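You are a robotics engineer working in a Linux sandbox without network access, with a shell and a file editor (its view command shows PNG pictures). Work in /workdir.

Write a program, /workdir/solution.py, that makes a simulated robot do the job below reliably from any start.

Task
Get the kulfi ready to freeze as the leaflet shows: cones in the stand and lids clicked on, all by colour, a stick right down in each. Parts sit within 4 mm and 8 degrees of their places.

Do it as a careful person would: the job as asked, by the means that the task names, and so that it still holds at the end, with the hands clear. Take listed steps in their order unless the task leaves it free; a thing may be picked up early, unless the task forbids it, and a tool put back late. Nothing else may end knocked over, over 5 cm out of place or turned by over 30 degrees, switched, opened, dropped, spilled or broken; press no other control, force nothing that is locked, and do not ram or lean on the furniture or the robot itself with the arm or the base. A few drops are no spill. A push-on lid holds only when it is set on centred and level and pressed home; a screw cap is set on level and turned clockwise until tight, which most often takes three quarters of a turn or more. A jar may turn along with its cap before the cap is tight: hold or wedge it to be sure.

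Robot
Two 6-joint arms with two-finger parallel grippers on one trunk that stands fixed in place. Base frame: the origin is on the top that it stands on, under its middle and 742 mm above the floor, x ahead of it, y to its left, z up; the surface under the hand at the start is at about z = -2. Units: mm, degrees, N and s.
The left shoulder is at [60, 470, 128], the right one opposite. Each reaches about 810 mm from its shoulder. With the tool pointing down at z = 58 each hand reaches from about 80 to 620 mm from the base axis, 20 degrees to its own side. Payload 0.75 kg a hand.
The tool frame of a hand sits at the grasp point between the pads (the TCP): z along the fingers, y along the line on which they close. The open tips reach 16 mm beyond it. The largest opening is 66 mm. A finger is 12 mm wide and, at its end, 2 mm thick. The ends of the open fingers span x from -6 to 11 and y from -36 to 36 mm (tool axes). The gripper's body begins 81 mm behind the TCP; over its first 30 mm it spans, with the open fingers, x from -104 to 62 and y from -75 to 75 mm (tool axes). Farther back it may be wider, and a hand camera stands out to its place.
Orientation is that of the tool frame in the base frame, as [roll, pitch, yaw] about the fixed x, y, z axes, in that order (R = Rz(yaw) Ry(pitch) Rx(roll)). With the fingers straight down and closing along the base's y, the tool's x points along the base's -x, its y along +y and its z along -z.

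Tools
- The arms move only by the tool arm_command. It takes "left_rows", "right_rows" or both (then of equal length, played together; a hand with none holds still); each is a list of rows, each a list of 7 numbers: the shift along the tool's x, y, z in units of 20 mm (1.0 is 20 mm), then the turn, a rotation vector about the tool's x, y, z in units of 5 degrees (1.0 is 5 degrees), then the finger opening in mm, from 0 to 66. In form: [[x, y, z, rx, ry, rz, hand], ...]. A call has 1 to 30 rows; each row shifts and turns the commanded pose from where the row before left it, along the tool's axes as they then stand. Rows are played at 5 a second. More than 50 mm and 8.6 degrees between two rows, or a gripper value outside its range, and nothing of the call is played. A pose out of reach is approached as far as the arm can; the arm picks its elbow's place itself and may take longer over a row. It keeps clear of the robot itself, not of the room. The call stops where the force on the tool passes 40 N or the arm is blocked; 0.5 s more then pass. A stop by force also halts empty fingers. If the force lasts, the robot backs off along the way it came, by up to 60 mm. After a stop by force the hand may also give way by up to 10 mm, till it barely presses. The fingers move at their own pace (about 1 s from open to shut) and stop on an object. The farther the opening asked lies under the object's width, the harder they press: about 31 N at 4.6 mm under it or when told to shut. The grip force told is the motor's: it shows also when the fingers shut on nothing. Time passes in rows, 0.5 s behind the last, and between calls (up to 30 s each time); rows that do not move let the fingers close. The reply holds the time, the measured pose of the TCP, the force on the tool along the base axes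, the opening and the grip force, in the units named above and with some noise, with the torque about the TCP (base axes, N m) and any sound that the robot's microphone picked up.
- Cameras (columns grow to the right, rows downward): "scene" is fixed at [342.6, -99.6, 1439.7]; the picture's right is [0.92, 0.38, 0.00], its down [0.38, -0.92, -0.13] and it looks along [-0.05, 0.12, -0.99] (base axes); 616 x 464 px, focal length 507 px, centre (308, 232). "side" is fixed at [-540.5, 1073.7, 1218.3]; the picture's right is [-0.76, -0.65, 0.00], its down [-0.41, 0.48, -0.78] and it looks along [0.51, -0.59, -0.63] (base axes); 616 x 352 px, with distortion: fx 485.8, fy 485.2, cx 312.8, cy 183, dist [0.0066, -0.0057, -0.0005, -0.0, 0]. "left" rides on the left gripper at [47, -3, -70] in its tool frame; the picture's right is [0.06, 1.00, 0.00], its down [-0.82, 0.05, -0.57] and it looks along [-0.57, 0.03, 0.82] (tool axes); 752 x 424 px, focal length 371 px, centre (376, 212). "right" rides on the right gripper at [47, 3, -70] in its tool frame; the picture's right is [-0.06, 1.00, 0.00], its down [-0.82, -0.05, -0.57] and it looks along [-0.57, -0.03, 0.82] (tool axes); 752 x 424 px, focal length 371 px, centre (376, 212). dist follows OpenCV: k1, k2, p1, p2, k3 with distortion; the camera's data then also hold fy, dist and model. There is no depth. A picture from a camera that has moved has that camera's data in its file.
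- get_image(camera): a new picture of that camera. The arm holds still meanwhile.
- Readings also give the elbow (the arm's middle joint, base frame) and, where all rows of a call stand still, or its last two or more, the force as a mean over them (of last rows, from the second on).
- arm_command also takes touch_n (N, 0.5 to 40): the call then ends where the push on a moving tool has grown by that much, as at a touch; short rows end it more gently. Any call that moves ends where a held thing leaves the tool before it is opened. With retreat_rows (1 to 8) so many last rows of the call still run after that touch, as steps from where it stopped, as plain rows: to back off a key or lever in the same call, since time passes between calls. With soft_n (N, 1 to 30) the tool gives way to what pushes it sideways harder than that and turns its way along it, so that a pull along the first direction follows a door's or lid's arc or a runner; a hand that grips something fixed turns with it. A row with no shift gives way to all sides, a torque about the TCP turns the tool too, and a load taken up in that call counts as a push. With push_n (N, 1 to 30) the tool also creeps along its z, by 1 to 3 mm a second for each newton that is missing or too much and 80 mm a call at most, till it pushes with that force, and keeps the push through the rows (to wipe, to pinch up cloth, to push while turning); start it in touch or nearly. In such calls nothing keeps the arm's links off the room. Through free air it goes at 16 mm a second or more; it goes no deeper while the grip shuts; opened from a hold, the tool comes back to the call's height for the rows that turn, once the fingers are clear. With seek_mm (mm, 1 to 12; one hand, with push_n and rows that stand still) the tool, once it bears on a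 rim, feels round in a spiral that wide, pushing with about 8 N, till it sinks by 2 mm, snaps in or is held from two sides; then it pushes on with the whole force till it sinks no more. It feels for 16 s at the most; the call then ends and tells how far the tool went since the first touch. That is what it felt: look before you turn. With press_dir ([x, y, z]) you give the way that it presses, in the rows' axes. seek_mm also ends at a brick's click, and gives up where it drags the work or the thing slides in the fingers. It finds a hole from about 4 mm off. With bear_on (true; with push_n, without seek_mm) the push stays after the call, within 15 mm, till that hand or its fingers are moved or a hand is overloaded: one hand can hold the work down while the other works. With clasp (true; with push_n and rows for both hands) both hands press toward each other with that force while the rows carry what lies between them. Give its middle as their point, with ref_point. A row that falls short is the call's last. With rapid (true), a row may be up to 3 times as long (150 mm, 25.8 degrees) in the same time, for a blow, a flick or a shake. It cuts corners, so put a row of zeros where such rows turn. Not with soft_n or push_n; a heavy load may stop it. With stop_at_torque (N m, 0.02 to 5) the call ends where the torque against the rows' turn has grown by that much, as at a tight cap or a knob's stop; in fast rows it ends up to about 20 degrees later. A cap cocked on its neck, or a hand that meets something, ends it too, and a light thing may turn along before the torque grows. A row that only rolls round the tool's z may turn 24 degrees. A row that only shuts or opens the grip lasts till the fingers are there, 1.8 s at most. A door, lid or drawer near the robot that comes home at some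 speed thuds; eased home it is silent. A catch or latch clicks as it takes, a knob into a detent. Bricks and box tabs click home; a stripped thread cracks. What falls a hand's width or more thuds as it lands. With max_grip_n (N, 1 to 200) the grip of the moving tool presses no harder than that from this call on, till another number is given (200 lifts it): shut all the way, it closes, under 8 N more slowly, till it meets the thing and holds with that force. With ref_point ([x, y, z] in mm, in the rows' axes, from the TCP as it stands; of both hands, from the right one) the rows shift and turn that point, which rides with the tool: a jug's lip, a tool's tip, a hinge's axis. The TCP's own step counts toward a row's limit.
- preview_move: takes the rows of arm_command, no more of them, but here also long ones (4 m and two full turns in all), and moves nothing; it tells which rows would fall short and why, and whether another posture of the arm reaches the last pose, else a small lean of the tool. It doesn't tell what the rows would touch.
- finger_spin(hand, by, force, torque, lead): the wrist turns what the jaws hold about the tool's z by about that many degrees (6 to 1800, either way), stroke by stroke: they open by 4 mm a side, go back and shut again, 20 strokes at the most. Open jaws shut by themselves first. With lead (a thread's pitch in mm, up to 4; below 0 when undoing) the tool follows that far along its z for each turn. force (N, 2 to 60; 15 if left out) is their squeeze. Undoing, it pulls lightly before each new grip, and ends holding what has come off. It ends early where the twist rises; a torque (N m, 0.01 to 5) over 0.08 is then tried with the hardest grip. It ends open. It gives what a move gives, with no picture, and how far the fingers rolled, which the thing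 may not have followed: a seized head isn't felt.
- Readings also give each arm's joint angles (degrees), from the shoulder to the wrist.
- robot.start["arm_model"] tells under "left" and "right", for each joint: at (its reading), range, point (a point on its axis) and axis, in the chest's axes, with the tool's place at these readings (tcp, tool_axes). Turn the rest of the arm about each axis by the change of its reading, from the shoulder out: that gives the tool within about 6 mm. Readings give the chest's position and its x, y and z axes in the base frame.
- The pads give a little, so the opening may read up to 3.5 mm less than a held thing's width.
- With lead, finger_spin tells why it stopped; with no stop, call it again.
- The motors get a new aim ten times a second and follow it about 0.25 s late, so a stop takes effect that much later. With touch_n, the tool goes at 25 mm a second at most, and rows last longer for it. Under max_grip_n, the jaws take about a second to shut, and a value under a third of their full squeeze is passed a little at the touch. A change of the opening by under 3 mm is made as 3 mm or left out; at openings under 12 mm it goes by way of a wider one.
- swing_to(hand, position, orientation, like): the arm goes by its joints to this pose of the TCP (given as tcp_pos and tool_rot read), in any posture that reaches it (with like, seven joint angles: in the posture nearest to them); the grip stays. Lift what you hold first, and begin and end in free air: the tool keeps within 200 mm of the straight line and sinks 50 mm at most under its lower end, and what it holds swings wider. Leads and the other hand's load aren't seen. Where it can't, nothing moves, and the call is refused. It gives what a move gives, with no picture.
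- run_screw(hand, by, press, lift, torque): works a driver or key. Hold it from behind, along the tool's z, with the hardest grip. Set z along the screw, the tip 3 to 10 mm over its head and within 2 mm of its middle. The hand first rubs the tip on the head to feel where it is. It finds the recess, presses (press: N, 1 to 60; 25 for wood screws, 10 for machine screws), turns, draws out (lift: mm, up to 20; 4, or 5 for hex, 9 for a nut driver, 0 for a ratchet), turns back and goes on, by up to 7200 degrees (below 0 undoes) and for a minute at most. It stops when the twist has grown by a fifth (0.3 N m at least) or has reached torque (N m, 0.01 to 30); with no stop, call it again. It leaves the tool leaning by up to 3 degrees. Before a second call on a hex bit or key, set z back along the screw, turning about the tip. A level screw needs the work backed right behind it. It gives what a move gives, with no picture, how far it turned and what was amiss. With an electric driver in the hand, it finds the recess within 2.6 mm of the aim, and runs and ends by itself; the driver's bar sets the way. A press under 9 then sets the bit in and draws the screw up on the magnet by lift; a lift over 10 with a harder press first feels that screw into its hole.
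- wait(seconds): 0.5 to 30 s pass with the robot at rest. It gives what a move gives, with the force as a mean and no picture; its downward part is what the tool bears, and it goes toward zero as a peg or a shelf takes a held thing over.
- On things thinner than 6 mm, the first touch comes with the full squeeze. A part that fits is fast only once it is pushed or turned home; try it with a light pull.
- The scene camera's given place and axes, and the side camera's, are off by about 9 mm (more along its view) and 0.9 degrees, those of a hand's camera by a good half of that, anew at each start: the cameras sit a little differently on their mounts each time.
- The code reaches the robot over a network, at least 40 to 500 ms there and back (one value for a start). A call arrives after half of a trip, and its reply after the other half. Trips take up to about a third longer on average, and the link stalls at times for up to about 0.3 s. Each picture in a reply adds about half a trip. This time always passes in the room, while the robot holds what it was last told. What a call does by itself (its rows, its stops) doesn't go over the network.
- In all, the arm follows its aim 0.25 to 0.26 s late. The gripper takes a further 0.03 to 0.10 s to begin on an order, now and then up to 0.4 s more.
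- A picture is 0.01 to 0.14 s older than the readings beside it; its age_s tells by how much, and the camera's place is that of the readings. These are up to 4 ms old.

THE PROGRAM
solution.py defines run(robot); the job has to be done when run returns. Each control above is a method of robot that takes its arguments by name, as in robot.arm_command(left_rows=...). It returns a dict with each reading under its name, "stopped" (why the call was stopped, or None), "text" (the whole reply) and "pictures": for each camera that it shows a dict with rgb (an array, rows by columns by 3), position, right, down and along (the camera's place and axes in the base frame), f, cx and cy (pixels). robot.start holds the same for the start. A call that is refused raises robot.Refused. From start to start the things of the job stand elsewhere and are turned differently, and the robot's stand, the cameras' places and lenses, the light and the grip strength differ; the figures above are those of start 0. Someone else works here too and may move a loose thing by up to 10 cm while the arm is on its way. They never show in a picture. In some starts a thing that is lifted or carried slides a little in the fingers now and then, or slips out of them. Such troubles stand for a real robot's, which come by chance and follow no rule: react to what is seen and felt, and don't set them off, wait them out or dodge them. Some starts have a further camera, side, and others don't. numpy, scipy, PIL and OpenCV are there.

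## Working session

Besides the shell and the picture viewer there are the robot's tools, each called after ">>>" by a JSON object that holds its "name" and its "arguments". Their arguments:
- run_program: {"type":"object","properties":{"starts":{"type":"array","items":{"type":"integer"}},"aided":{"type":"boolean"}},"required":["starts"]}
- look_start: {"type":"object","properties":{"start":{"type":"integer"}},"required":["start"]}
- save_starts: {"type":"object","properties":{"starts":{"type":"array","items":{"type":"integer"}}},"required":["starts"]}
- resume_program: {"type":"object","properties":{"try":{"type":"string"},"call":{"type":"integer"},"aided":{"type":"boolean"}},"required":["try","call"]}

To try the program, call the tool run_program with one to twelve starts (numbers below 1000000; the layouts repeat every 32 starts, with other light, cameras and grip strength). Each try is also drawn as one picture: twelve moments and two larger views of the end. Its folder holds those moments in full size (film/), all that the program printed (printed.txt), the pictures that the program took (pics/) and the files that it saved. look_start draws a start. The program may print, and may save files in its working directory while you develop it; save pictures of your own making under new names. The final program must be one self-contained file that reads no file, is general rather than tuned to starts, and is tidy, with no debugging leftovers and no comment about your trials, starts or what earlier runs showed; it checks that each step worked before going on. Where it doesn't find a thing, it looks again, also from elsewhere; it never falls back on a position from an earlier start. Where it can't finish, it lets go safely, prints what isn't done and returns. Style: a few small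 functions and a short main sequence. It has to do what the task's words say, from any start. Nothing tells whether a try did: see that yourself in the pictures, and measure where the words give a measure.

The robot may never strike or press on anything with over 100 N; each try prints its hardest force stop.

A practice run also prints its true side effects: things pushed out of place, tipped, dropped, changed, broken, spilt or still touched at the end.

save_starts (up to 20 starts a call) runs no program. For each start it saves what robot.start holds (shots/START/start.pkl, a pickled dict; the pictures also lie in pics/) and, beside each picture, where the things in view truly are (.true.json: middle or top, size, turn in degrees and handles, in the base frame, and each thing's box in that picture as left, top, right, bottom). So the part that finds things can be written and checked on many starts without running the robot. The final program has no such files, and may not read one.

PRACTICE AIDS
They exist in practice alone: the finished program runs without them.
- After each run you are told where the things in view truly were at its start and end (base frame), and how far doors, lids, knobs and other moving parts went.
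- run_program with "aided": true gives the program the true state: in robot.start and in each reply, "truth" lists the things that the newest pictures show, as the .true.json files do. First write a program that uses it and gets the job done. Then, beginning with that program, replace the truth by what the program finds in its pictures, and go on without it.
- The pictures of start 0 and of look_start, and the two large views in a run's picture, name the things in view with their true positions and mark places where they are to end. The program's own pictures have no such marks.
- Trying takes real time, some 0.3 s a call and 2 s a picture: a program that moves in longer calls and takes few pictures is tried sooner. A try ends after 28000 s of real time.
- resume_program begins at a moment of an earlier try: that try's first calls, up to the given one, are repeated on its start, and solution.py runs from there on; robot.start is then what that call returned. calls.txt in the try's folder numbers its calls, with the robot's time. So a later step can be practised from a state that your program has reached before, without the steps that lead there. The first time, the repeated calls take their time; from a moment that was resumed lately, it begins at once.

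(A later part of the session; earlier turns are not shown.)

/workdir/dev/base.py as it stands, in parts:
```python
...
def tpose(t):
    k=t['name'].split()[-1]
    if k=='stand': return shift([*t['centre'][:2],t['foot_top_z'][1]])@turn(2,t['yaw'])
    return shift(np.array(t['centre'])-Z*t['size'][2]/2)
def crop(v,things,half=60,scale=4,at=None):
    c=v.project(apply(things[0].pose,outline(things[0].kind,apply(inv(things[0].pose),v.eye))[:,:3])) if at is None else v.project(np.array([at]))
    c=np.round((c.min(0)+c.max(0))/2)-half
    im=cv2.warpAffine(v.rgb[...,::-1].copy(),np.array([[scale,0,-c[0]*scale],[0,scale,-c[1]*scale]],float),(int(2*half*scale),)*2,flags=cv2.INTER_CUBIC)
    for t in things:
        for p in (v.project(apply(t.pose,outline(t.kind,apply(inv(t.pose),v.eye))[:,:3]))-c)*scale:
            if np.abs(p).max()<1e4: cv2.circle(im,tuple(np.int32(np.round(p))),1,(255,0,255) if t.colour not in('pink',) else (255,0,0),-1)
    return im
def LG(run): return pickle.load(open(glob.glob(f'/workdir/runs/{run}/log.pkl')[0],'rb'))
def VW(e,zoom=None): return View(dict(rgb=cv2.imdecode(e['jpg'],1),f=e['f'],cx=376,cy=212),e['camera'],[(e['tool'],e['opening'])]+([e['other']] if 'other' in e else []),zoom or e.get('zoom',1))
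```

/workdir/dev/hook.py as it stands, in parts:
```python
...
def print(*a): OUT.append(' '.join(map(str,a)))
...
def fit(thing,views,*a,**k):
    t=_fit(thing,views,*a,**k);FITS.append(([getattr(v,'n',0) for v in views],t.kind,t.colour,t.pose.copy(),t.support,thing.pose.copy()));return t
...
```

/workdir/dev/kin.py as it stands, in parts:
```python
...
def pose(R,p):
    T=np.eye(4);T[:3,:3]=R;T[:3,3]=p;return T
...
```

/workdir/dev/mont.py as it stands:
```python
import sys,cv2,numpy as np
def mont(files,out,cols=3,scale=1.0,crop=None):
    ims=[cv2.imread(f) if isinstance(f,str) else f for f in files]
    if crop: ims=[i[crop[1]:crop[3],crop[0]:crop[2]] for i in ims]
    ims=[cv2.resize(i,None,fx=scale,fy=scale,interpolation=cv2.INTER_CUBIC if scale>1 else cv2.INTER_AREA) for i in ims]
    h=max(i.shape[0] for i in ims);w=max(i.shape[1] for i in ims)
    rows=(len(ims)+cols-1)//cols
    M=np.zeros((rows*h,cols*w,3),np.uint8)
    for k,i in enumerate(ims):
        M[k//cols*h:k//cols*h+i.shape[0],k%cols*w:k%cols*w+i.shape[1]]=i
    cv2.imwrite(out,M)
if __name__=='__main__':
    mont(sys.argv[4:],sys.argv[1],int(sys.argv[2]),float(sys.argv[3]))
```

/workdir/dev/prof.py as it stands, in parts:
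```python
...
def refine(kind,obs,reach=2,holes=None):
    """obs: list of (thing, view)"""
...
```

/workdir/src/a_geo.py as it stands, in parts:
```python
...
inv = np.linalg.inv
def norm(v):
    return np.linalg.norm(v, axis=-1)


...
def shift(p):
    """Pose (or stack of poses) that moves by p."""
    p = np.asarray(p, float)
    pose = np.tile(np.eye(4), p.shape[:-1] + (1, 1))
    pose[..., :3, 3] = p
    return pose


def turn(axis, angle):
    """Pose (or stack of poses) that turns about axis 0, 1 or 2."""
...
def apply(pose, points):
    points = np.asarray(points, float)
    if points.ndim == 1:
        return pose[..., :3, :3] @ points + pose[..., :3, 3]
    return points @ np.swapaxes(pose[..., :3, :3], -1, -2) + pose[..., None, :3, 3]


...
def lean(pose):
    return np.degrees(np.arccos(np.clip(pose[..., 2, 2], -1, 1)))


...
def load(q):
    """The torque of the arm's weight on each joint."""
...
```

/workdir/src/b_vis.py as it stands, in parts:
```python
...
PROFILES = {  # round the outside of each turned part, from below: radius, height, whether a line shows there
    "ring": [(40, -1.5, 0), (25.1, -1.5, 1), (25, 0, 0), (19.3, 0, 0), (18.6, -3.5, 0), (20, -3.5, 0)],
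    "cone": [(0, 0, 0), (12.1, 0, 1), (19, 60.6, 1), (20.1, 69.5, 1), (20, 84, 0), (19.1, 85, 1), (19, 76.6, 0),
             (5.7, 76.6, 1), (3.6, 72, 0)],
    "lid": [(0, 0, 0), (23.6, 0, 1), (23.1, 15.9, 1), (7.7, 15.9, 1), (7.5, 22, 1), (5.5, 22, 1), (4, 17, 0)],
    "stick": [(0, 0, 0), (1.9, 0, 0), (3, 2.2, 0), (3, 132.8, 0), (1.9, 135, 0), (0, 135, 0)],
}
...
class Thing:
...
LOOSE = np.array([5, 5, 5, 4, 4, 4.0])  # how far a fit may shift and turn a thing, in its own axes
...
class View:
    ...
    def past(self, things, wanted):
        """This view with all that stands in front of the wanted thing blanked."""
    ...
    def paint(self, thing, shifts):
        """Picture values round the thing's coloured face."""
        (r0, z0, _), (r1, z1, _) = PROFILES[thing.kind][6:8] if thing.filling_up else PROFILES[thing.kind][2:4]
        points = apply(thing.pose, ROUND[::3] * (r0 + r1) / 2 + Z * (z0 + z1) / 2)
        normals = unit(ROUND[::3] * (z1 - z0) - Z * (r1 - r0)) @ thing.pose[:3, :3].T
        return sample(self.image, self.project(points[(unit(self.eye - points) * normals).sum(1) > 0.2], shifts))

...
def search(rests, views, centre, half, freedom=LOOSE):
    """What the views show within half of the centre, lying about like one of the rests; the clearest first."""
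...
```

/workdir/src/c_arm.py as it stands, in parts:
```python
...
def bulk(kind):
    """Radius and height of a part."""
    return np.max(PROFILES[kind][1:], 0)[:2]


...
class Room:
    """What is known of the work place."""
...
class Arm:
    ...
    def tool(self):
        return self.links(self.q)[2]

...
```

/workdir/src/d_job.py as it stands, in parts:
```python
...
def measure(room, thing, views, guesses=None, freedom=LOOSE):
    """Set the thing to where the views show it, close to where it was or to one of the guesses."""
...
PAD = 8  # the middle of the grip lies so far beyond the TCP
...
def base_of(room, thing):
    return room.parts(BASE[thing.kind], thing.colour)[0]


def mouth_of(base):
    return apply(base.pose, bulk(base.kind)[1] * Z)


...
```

```bash
cd /workdir && cat > dev/calls.py <<'E'
"""calls.py run lo hi [name]: the calls in that range"""
from base import *
L,F=LG(sys.argv[1]);lo,hi=int(sys.argv[2]),int(sys.argv[3])
for e in L:
    if lo<=e['n']<=hi:
        r=e['r'];h=e.get('h') or [k for k in e['kw'] if 'rows' in k][0][:-5]
        T=[f"{t['name'][:2]}{t['name'].split()[-1][0]}{np.int32(t['centre'])}t{t['tilt']}" for t in r.get('truth') or [] if any(n in t['name'] for n in sys.argv[4:])]
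        x=[l[:70] for l in r['text'].split('\n') if not l.startswith(('left','right','chest','clock','stops so','hardest'))] if 'jpg' not in e else ''
        print(e['n'],h[0],[w for w in e.get('where',['']) if w not in('play','slide')][-1],*((np.int32(r[h+'_force']),r[h+'_grip_width'],r[h+'_grasp_force']) if 'jpg' not in e else ['pic']),*T,*x)
E
cd dev; python calls.py 015_start2 531 541 brown; echo; python calls.py 015_start5 328 337 brown; grep -A200 "^\[541" ../runs/015_start2/out.txt | grep -v "^   [ME]" | cut -c1-30,110-260 | head -12; python - <<'E'
from base import *
import collections
for f in sorted(glob.glob('/workdir/runs/015_*/log.pkl')):
    L,F=pickle.load(open(f,'rb'))
    print(f[23:-8],[(e['n'],l[7:],round(e['r']['right_force'][2])) for e in L for l in e['r']['text'].split('\n') if l.startswith('heard') and 'jpg' not in e],max(e['r'].get('right_grasp_force',0) for e in L))
E
```

```text
531 r click_on [1 2 3] 47.5 24.2 brc[258 -41  42]t0 brl[258 -41  85]t0
532 r click_on [2 4 5] 47.5 24.4 brc[258 -42  42]t0 brl[257 -43  84]t0
533 r click_on [-3 -6 13] 47.3 23.6 brc[257 -42  42]t1 brl[257 -43  83]t1
534 r click_on [ 1  5 15] 47.3 25.0 brc[257 -42  42]t1 brl[256 -43  83]t1
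535 r click_on [ 4 12 19] 47.3 23.7 brc[257 -43  42]t1 brl[256 -44  84]t1
536 r click_on [ 0  0 -6] 47.3 23.5 brc[258 -42  42]t0 brl[258 -41  88]t1
537 l grip [ 1 -1 -4] 66.0 0.1 brc[258 -42  42]t0 brl[258 -41  88]t1
538 l grip [ 1  0 -5] 66.0 0.1 brc[258 -42  42]t0 brl[258 -41  88]t1
539 l back_off [ -7   1 -12] 66.0 0.1 brc[258 -42  42]t0 brl[258 -41  88]t1
540 r grip [ 1  2 -3] 47.3 24.1 brc[258 -42  42]t0 brl[258 -41  88]t1
541 r back_off [ 0  0 -5] 47.3 24.1 brc[258 -42  42]t0 brl[258 -41 148]t2

328 r click_on [1 2 2] 47.8 21.1 brc[274 -51  49]t0 brl[274 -52  91]t0
329 r click_on [ 0  0 18] 47.8 20.7 brc[274 -51  49]t0 brl[274 -51  90]t0
330 r click_on [ 0 -1 17] 48.0 21.5 brc[274 -51  49]t0 brl[274 -51  90]t0
331 r click_on [ 4  6 17] 47.8 21.2 brc[274 -51  49]t0 brl[274 -52  90]t0
332 r click_on [ 1  1 -5] 47.8 20.8 brc[274 -51  49]t0 brl[274 -51  99]t1
333 l grip [ 8 -2  7] 54.2 0.0 brc[274 -51  49]t0 brl[274 -51  99]t1
334 l grip [1 0 2] 65.9 0.1 brc[274 -51  49]t0 brl[274 -51  99]t1
335 l back_off [ -8   0 -14] 65.9 0.0 brc[274 -51  49]t0 brl[274 -51  99]t1
336 r grip [ 1  1 -4] 47.8 20.7 brc[274 -51  49]t0 brl[274 -51  99]t1
337 r back_off [-1 -4 -5] 47.8 21.4 brc[274 -51  49]t0 brl[274 -51 159]t1
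[541 1067s] lid brown 0 [259. 
     20:0.7,20.8 12:0.2,12.2 6-13F26:0.1,-18.7 -13F34:0.2,-19.8 -13:0.6,-12.6
fit_part: it doesn't click
[564 1105s] lid brown 0 [258. 
     20:1.1,20.0 12:0.3,12.5 6 -13F18:0.7,-21.0* -13:0.4,-15.0
fit_part: it doesn't sit right
[594 1151s] lid brown 4 [256. 
fit_part: the brown cone isn't
[615 1189s] lid brown 0 [209. 
fit_part: the brown cone isn't
[625 1206s] lid brown 0 [ 267.
fit_part: the brown cone isn't
0 [(330, 'snap', -3), (366, 'snap', 19), (408, 'snap', 15), (443, 'snap', 26), (475, 'snap', 18)] 31.9
1 [(333, 'snap', 13), (371, 'snap', 22), (434, 'snap', 18), (471, 'snap', 16), (507, 'snap', 22)] 34.1
10 [] 20.8
11 [(458, 'snap', 23), (493, 'snap', 14), (527, 'snap', 25), (562, 'snap', 29), (599, 'snap', 20)] 34.1
13 [(333, 'snap', 12), (369, 'snap', 16), (405, 'snap', 15), (438, 'snap', 12), (494, 'snap', 20)] 23.9
19 [] 0.2
2 [(386, 'snap', 11), (461, 'snap', 14), (499, 'snap', 15), (581, 'snap', 14)] 25.0
4 [(324, 'snap', 24), (359, 'snap', 14)] 33.6
5 [] 21.7
7 [(344, 'snap', 20), (404, 'snap', 16), (438, 'snap', 21), (472, 'snap', 18), (507, 'snap', 22)] 28.7
8 [] 0.3
9 [(323, 'snap', 24), (361, 'snap', 18), (398, 'snap', 19), (435, 'snap', 17), (468, 'snap', 16)] 28.2
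```

```bash
cd /workdir/dev && cat > m7.py <<'E'
"""replay peek + in-hand measurements"""
from base import *
def things(e):
    S=e['stand'];return [Thing(k,c,p.copy(),sunk=48.5 if k=='cone' and p[2,3]<S[2,3]-30 and norm((p-S)[:2,3])<100 else 93 if k=='stick' and p[2,3]<S[2,3] and norm((p-S)[:2,3])<100 else 32*(k=='stick' and p[2,3]<S[2,3])) for k,c,p in e['things']]
def cases(runs,kind):
  for run in runs:
    L,F=LG(run);P=[e for e in L if 'jpg' in e];seen=set()
    for i,e in enumerate(P):
        if e['zoom']>.6: continue
        room=Room();room.things=things(e);room.stand=Thing('stand',None,e['stand']);held=min(room.things,key=lambda t:norm(t.middle-e['tool'][:3,3]))
        if held.kind!=kind or held.colour in seen: continue
        seen.add(held.colour);r2=Room();r2.things=things(P[i-1]);r2.stand=room.stand;base=base_of(r2,held)
        tr={t['name']:t for p in P[i-2:i+1] for t in p['r']['truth']};W=e['stand']@inv(tpose(tr['kulfi stand']));h=tr[held.colour+' kulfi '+kind]
        b=apply(W,tr[held.colour+' kulfi cone']['centre'])*[1,1,0]+Z*(e['stand'][2,3]+38.5) if kind=='lid' else base.pose[:3,3].copy()
        yield run[9:]+held.colour[:2],P[i-2:i+1],room,held,r2,base,apply(W,h['centre']),h['tilt'],b
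RUNS=[f'015_start{s}' for s in(0,1,2,4,5,7,9,10,11,13)]
def test(kind,fb,fh,runs=RUNS,lim=2):
    E=[]
    for n,P,room,held,r2,base,h,ht,b in cases(runs,kind):
        b0=mouth_of(base)-b
        try: fb(r2,base,P);fh(room,held,P[2])
        except Trouble as e: print(n,e);continue
        eb,eh=mouth_of(base)-b,apply(held.pose,Z*bulk(kind)[1]/2)-h;E.append([*b0,*eb,*eh,*(eh-eb),lean(held.pose)-ht,base.support,held.support])
        if norm(eh-eb)>lim: print(n,P[2]['n'],'base',eb.round(1),'held',eh.round(1),np.round(E[-1][-3:],2))
    E=np.array(E);E=E[norm(E[:,9:12])<15];print('mean',E.mean(0));print('sd  ',E.std(0))
def fb(room,base,P): measure(room,base,[VW(e) for e in P[:2]])
def fh(room,t,e): tool=e['tool'];measure(room,t,[VW(e)],tool@shift(PAD*Z)@turn(1,np.arange(-24,25,3))@shift(-PAD*Z)@inv(tool)@t.pose,np.array([5,3,5,.7,5,0]))
if __name__=='__main__': test(sys.argv[1],fb,fh,lim=3)
E
export OMP_NUM_THREADS=1; python m7.py cone > /tmp/o1 & python m7.py lid; wait; cat /tmp/o1
```

```text
0pi 357 base [-0.4  0.6 -9.9] held [-0.1  0.5 -2.7] [1.93 0.62 0.74]
0br 432 base [-0.4 -0.  -9.5] held [-0.   1.6 -3.1] [0.64 0.6  0.72]
1pi 361 base [-0.5  1.5 -8.9] held [-0.5  0.9 -2.5] [1.32 0.56 0.73]
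2bl 374 base [-1.1  0.2 -1.5] held [ 0.4  1.2 -4.7] [8.97 0.61 0.77]
4pi 352 base [ 0.5  0.9 -9.8] held [-0.9 -0.  -3.4] [1.34 0.56 0.73]
7bl 368 base [ 0.2 -2.9  2.7] held [-0.4 -0.6 -1.9] [0.7  0.57 0.71]
9bl 314 base [-0.8  0.4  0.1] held [ 0.8  1.3 -2.4] [0.   0.55 0.71]
9br 424 base [-1.   0.3 -0.5] held [ 0.1 -1.  -4.5] [0.89 0.6  0.76]
10bl 657 base [-11.5  77.9  -3.3] held [ 0.7  0.4 -2.4] [0.47 0.66 0.86]
11br 552 base [-0.8 -0.4 -2.2] held [-0.1 -1.1 -5.2] [4.25 0.67 0.72]
11pi 587 base [ 0.3 -0.8  0.2] held [-0.7 -0.5 -2.8] [2.41 0.64 0.67]
13gr 360 base [  0.2   0.5 -11.5] held [ 0.7 -0.7 -1.5] [0.41 0.57 0.82]
mean [-0.27 -0.02 -0.3  -0.38  0.25 -2.55 -0.    0.39 -2.6   0.38  0.14 -0.05  1.04  0.65  0.74]
sd   [0.72 0.78 0.85 0.63 0.82 3.12 0.74 0.87 1.11 0.85 0.93 3.25 1.61 0.07 0.05]
2gr 255 base [-0.3 -0.   0.4] held [ 4.2 -1.9 -0.6] [7.65 0.88 0.77]
5bl 142 base [ 1.7 -2.  -1. ] held [-0.1  0.4  0. ] [0.26 0.92 0.81]
10gr 281 base [ 0.2  0.1 -0.2] held [ 200.3 -305.3  106.5] [-83.32   0.91   0.89]
10bl 479 base [ 0.1  0.5 -0.3] held [-13.8  83.   73. ] [12.    0.9   0.47]
mean [ 0.    0.    0.    0.18 -0.29 -0.37 -0.24  0.41 -0.34 -0.42  0.7   0.03  0.28  0.89  0.84]
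sd   [0.   0.   0.   0.58 0.51 0.51 0.88 0.71 0.71 0.97 0.83 0.86 1.22 0.03 0.05]
```

```bash
cd /workdir/dev && cat > m8.py <<'E'
from m7 import *
out=[]
for n,P,room,held,r2,base,h,ht,b in cases(['015_start0','015_start2','015_start9','015_start11'],'lid'):
    if n in('0pi','2bl','9br','11br'):
        fh(room,held,P[2]);out+=[crop(VW(P[0]),[base],95,2),crop(VW(P[2],1),[held],126.7,1.5)]
print([t for t in P[2]['r']['truth'] if 'lid' in t['name']][0])
mont(out,'/tmp/m.png',4)
E
python m8.py; cat prof.py
```

```text
{'name': 'blue kulfi lid', 'centre': [228.0, -32.0, 81.0], 'size': [49.0, 49.0, 22.0], 'yaw': -47.0, 'tilt': 0, 'foot_top_z': [70.0, 92.0]}
from base import *
def refine(kind,obs,reach=2,holes=None):
    """obs: list of (thing, view)"""
    PF=np.array(PROFILES[kind],float);P0=PF[:,:2];rows=[];res=[]
    for t,v in obs:
        pts,px,n,_=v.match(t,reach,0);loc=apply(inv(t.pose),pts);r=norm(loc[:,:2])
        e=((px-v.project(pts))*n).sum(1)
        jr=((v.project(apply(t.pose,loc+unit(loc*[1,1,0])*.1))-v.project(pts))*n).sum(1)*10;jz=((v.project(apply(t.pose,loc+.1*Z))-v.project(pts))*n).sum(1)*10
        for k in range(len(e)):
            dd=norm(P0-[r[k],loc[k,2]]);row=np.zeros_like(P0)
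            if dd.min()<1e-3: row[dd.argmin()]=jr[k],jz[k]
            else:
                i=np.argmin(dd[:-1]+dd[1:]-norm(np.diff(P0,axis=0)));w=dd[i+1]/(dd[i]+dd[i+1]);row[i,0]=w*jr[k];row[i+1,0]=(1-w)*jr[k]
            rows.append(row.ravel());res.append(e[k])
    J=np.array(rows);e=np.array(res)
    zs=[z for z in np.unique(P0[:,1]) if 0!=z<P0[:,1].max()]
    B=np.array([np.c_[np.eye(len(P0))[i],0*P0[:,0]].ravel() for i in range(len(P0))]+[np.c_[0*P0[:,0],P0[:,1]==z].ravel() for z in zs]).T
    J=J@B;x=np.zeros(J.shape[1])
    for _ in range(6):
        w=1/(1+((e-J@x)/.7)**2);x=np.linalg.solve(J.T*w@J+np.eye(len(x))*3,J.T*w@e)
    PF[:,:2]+=(B@x).reshape(-1,2);PROFILES[kind]=PF
    return np.median(np.abs(e))
```

View /tmp/m.png

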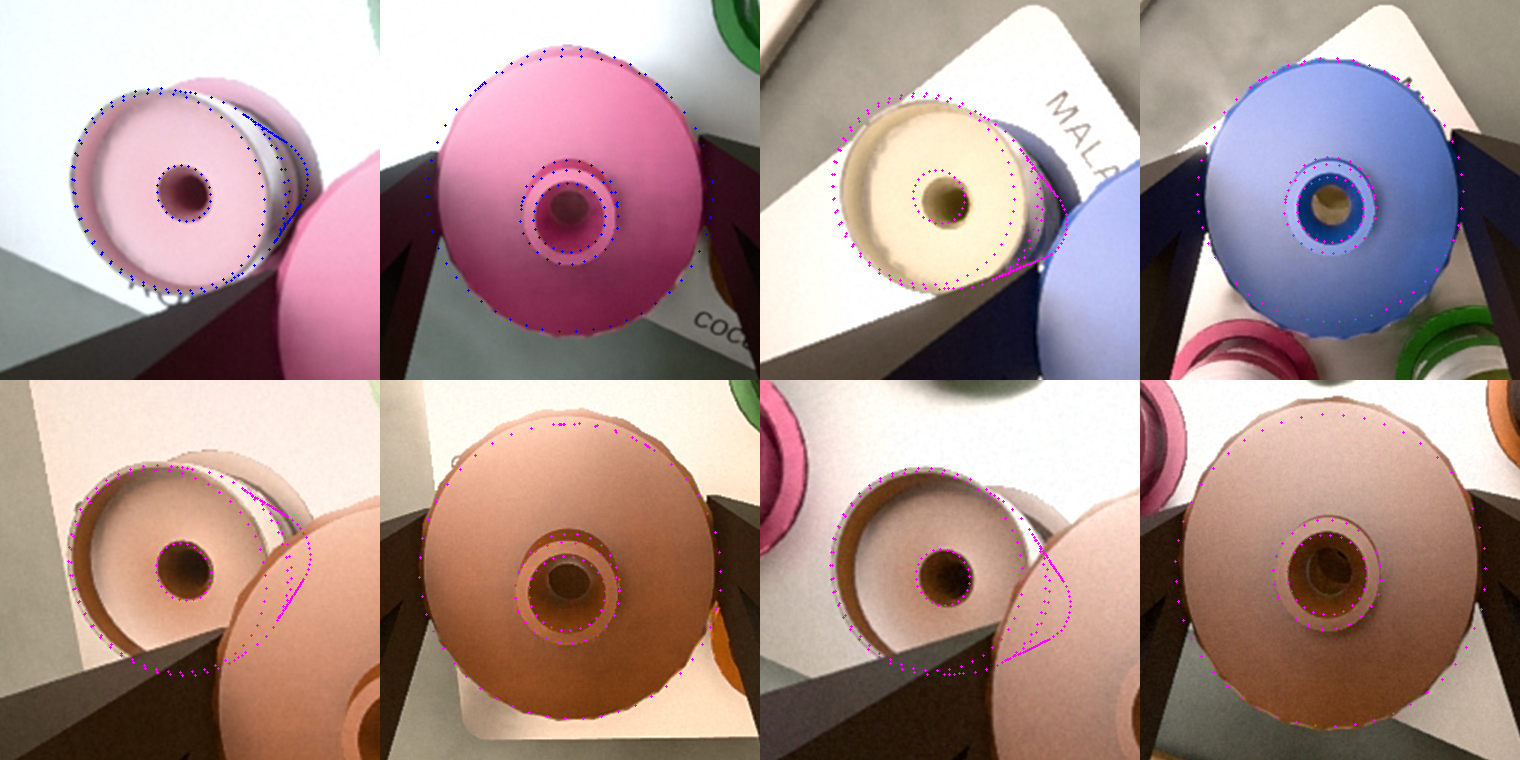

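```bash
cd /workdir/dev && for s in 0 1 2 4 7 9 11 13; do awk '/^\[/{k=$3} /^   E/&&k=="lid"{printf "%s ",$NF}' ../runs/015_start$s/out.txt; echo -n "| "; done; echo; cat > p4.py <<'E'
from m7 import *
from prof import refine
import base as B
kind=sys.argv[1];O=[];rng=np.random.default_rng(0)
PROFILES['cone'][6]=(19,76.6,1)
for run in RUNS:
    L,F=LG(run);P={e['n']:e for e in L if 'jpg' in e};best={}
    for ns,k,c,p,s,_ in F:
        if k==kind and len(ns)<3 and s>best.get(tuple(ns),(0,0))[1]: best[tuple(ns)]=(p,s)
    for ns,(p,s) in best.items():
        e=P[ns[0]];w=e['where'];S=e['stand']
        if s<.6 or 'survey' in w or 'pick' in w or (kind=='lid' and e['zoom']<1 and e['opening']<46.5): continue
        if e['zoom']==1 and rng.random()>.3: continue
        t=Thing(kind,None,p,sunk=48.5*(kind=='cone' and p[2,3]<S[2,3]-30 and norm((p-S)[:2,3])<100))
        if t.sunk and abs(p[2,3]-S[2,3]+46.5)>3: continue
        T=[x for x in things(e) if not(x.kind==kind and norm(x.middle-t.middle)<20)]
        vs=[VW(P[n]).past([x for x in things(P[n]) if not(x.kind==kind and norm(x.middle-t.middle)<20)],t) for n in ns]
        for v in vs: v.rgb=None
        O.append([t,vs,'hand' if e['zoom']<1 else 'peek' if 'peek' in w else 'loc'])
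print(kind,len(O))
for it in range(16):
    m=refine(kind,[(f,v) for f,w,_ in O for v in w],3 if it<8 else 2)
    for o in O: o[0]=fit(o[0],o[1],LOOSE,(3,2))
    if it in(0,7,15): print(round(m,3),[np.mean([o[0].support for o in O if o[2]==g] or 0).round(2).item() for g in('hand','peek','loc')],PROFILES[kind][:,:2].round(2).tolist())
print('depth ratio',np.percentile([norm(fit(f,[v],LOOSE,(3,2,2)).middle-v.eye)/norm(f.middle-v.eye) for f,w,g in O if g=='loc' for v in w],[10,25,50,75,90])*100)
print('lean',[np.median([lean(o[0].pose) for o in O if o[2]==g] or 0).round(2).item() for g in('hand','peek','loc')])
E
export OMP_NUM_THREADS=1; python p4.py cone > /tmp/o1 & python p4.py lid; wait; cat /tmp/o1
```

```text
42.8 43.2 42.4 43.6 43.6 | 42.8 43.2 42.1 46.1 42.5 42.5 | 42.7 42.7 42.7 44.0 47.3 46.5 | 43.2 43.2 | 43.7 42.5 46.0 43.7 43.7 43.7 | 43.9 43.6 43.6 43.9 43.2 | 42.7 42.9 43.1 42.5 43.3 | 44.2 44.4 44.4 43.9 43.5 46.2 | 
lid 31
0.47 [0.77, 0.0, 0.81] [[0.0, 0.0], [23.58, 0.0], [23.31, 15.65], [7.71, 15.65], [7.52, 22.0], [5.39, 22.0], [4.0, 17.0]]
0.443 [0.77, 0.0, 0.81] [[0.0, 0.0], [23.59, 0.0], [23.46, 15.54], [7.69, 15.54], [7.57, 22.0], [5.38, 22.0], [4.0, 17.0]]
0.412 [0.79, 0.0, 0.81] [[0.0, 0.0], [23.6, 0.0], [23.43, 15.54], [7.69, 15.54], [7.6, 22.0], [5.39, 22.0], [4.0, 17.0]]
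depth ratio [ 99.68  99.91 100.02 100.22 100.41]
lean [0.77, 0.0, 0.58]
cone 91
0.498 [0.86, 0.58, 0.81] [[0.0, 0.0], [12.17, 0.0], [19.05, 60.49], [20.02, 69.59], [19.79, 84.17], [19.21, 85.0], [19.35, 76.69], [5.63, 76.69], [3.6, 72.0]]
0.402 [0.84, 0.7, 0.81] [[0.0, 0.0], [12.43, 0.0], [19.2, 60.42], [20.04, 69.46], [19.3, 85.16], [19.35, 85.08], [19.56, 76.75], [5.66, 76.75], [3.6, 72.0]]
0.334 [0.83, 0.74, 0.81] [[0.0, 0.0], [12.57, 0.0], [19.25, 60.52], [20.15, 69.66], [19.33, 85.16], [19.72, 84.93], [19.45, 76.8], [5.63, 76.8], [3.6, 72.0]]
depth ratio [ 99.61  99.87  99.95 100.14 100.35]
lean [0.88, 3.43, 0.46]
```

```bash
cd /workdir && python - <<'E'
s=open('src/b_vis.py').read()
a=s.index('    "cone": [(0, 0, 0)');b=s.index('    "stick": [(0')
s=s[:a]+'''    "cone": [(0, 0, 0), (12.4, 0, 1), (19.2, 60.5, 1), (20.1, 69.6, 1), (19.7, 85, 0), (19.4, 76.8, 1), (5.65, 76.8, 1), (3.6, 72, 0)],
    "lid": [(0, 0, 0), (23.6, 0, 1), (23.4, 15.7, 1), (7.7, 15.7, 1), (7.6, 22, 1), (5.4, 22, 1), (4, 17, 0)],
'''+s[b:]
s=s.replace("PROFILES[thing.kind][6:8] if","PROFILES[thing.kind][5:7] if")
open('src/b_vis.py','w').write(s)
E
cd dev; sed -i "/PROFILES\['cone'\]\[6\]=/d" p4.py; cat > m9.py <<'E'
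from m7 import *
def fb2(room,base,P):
    vs=[VW(e).past(room.things,base) for e in P[:2]];f=search([base],vs,base.middle,12,np.array(eval(sys.argv[1])))[0];base.pose,base.support=f.pose,f.support
test('lid',fb2,fh,lim=5)
E
export OMP_NUM_THREADS=1; python p4.py cone > /tmp/o1 & python m9.py [3,3,.3,.1,.1,0];  wait; cat /tmp/o1; python m7.py cone | tail -2
```

```text
7bl 368 base [ 0.4 -0.9  0.7] held [-1.2 -0.6 -4.1] [1.25 0.63 0.7 ]
10bl 657 base [-11.5  78.   -1. ] held [ 0.6  0.3 -2.9] [0.84 0.71 0.84]
11br 552 base [-0.2 -0.4 -1.5] held [-1.5  0.9 -7.4] [15.6   0.55  0.64]
mean [-0.27 -0.02 -0.3  -0.31  0.29 -0.59 -0.08  0.48 -3.19  0.23  0.18 -2.6   1.31  0.68  0.72]
sd   [0.72 0.78 0.85 0.61 0.71 0.74 0.87 0.83 1.16 0.7  0.91 1.23 2.56 0.06 0.05]
cone 91
0.553 [0.85, 0.66, 0.82] [[0.0, 0.0], [12.17, 0.0], [19.08, 60.53], [20.05, 69.62], [19.37, 85.0], [19.48, 76.67], [5.62, 76.67], [3.6, 72.0]]
0.406 [0.86, 0.7, 0.84] [[0.0, 0.0], [12.38, 0.0], [19.23, 60.38], [20.08, 69.41], [19.4, 85.0], [19.57, 76.67], [5.66, 76.67], [3.6, 72.0]]
0.404 [0.85, 0.71, 0.83] [[0.0, 0.0], [12.47, 0.0], [19.27, 60.35], [20.1, 69.39], [19.41, 85.0], [19.59, 76.7], [5.67, 76.7], [3.6, 72.0]]
depth ratio [ 99.65  99.85 100.03 100.27 100.49]
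lean [0.78, 0.84, 0.29]
mean [ 0.    0.    0.    0.18 -0.28 -0.36 -0.11 -0.08 -0.85 -0.29  0.2  -0.49  0.09  0.89  0.84]
sd   [0.   0.   0.   0.58 0.5  0.5  0.64 0.6  0.82 0.64 0.73 0.92 1.29 0.03 0.06]
```

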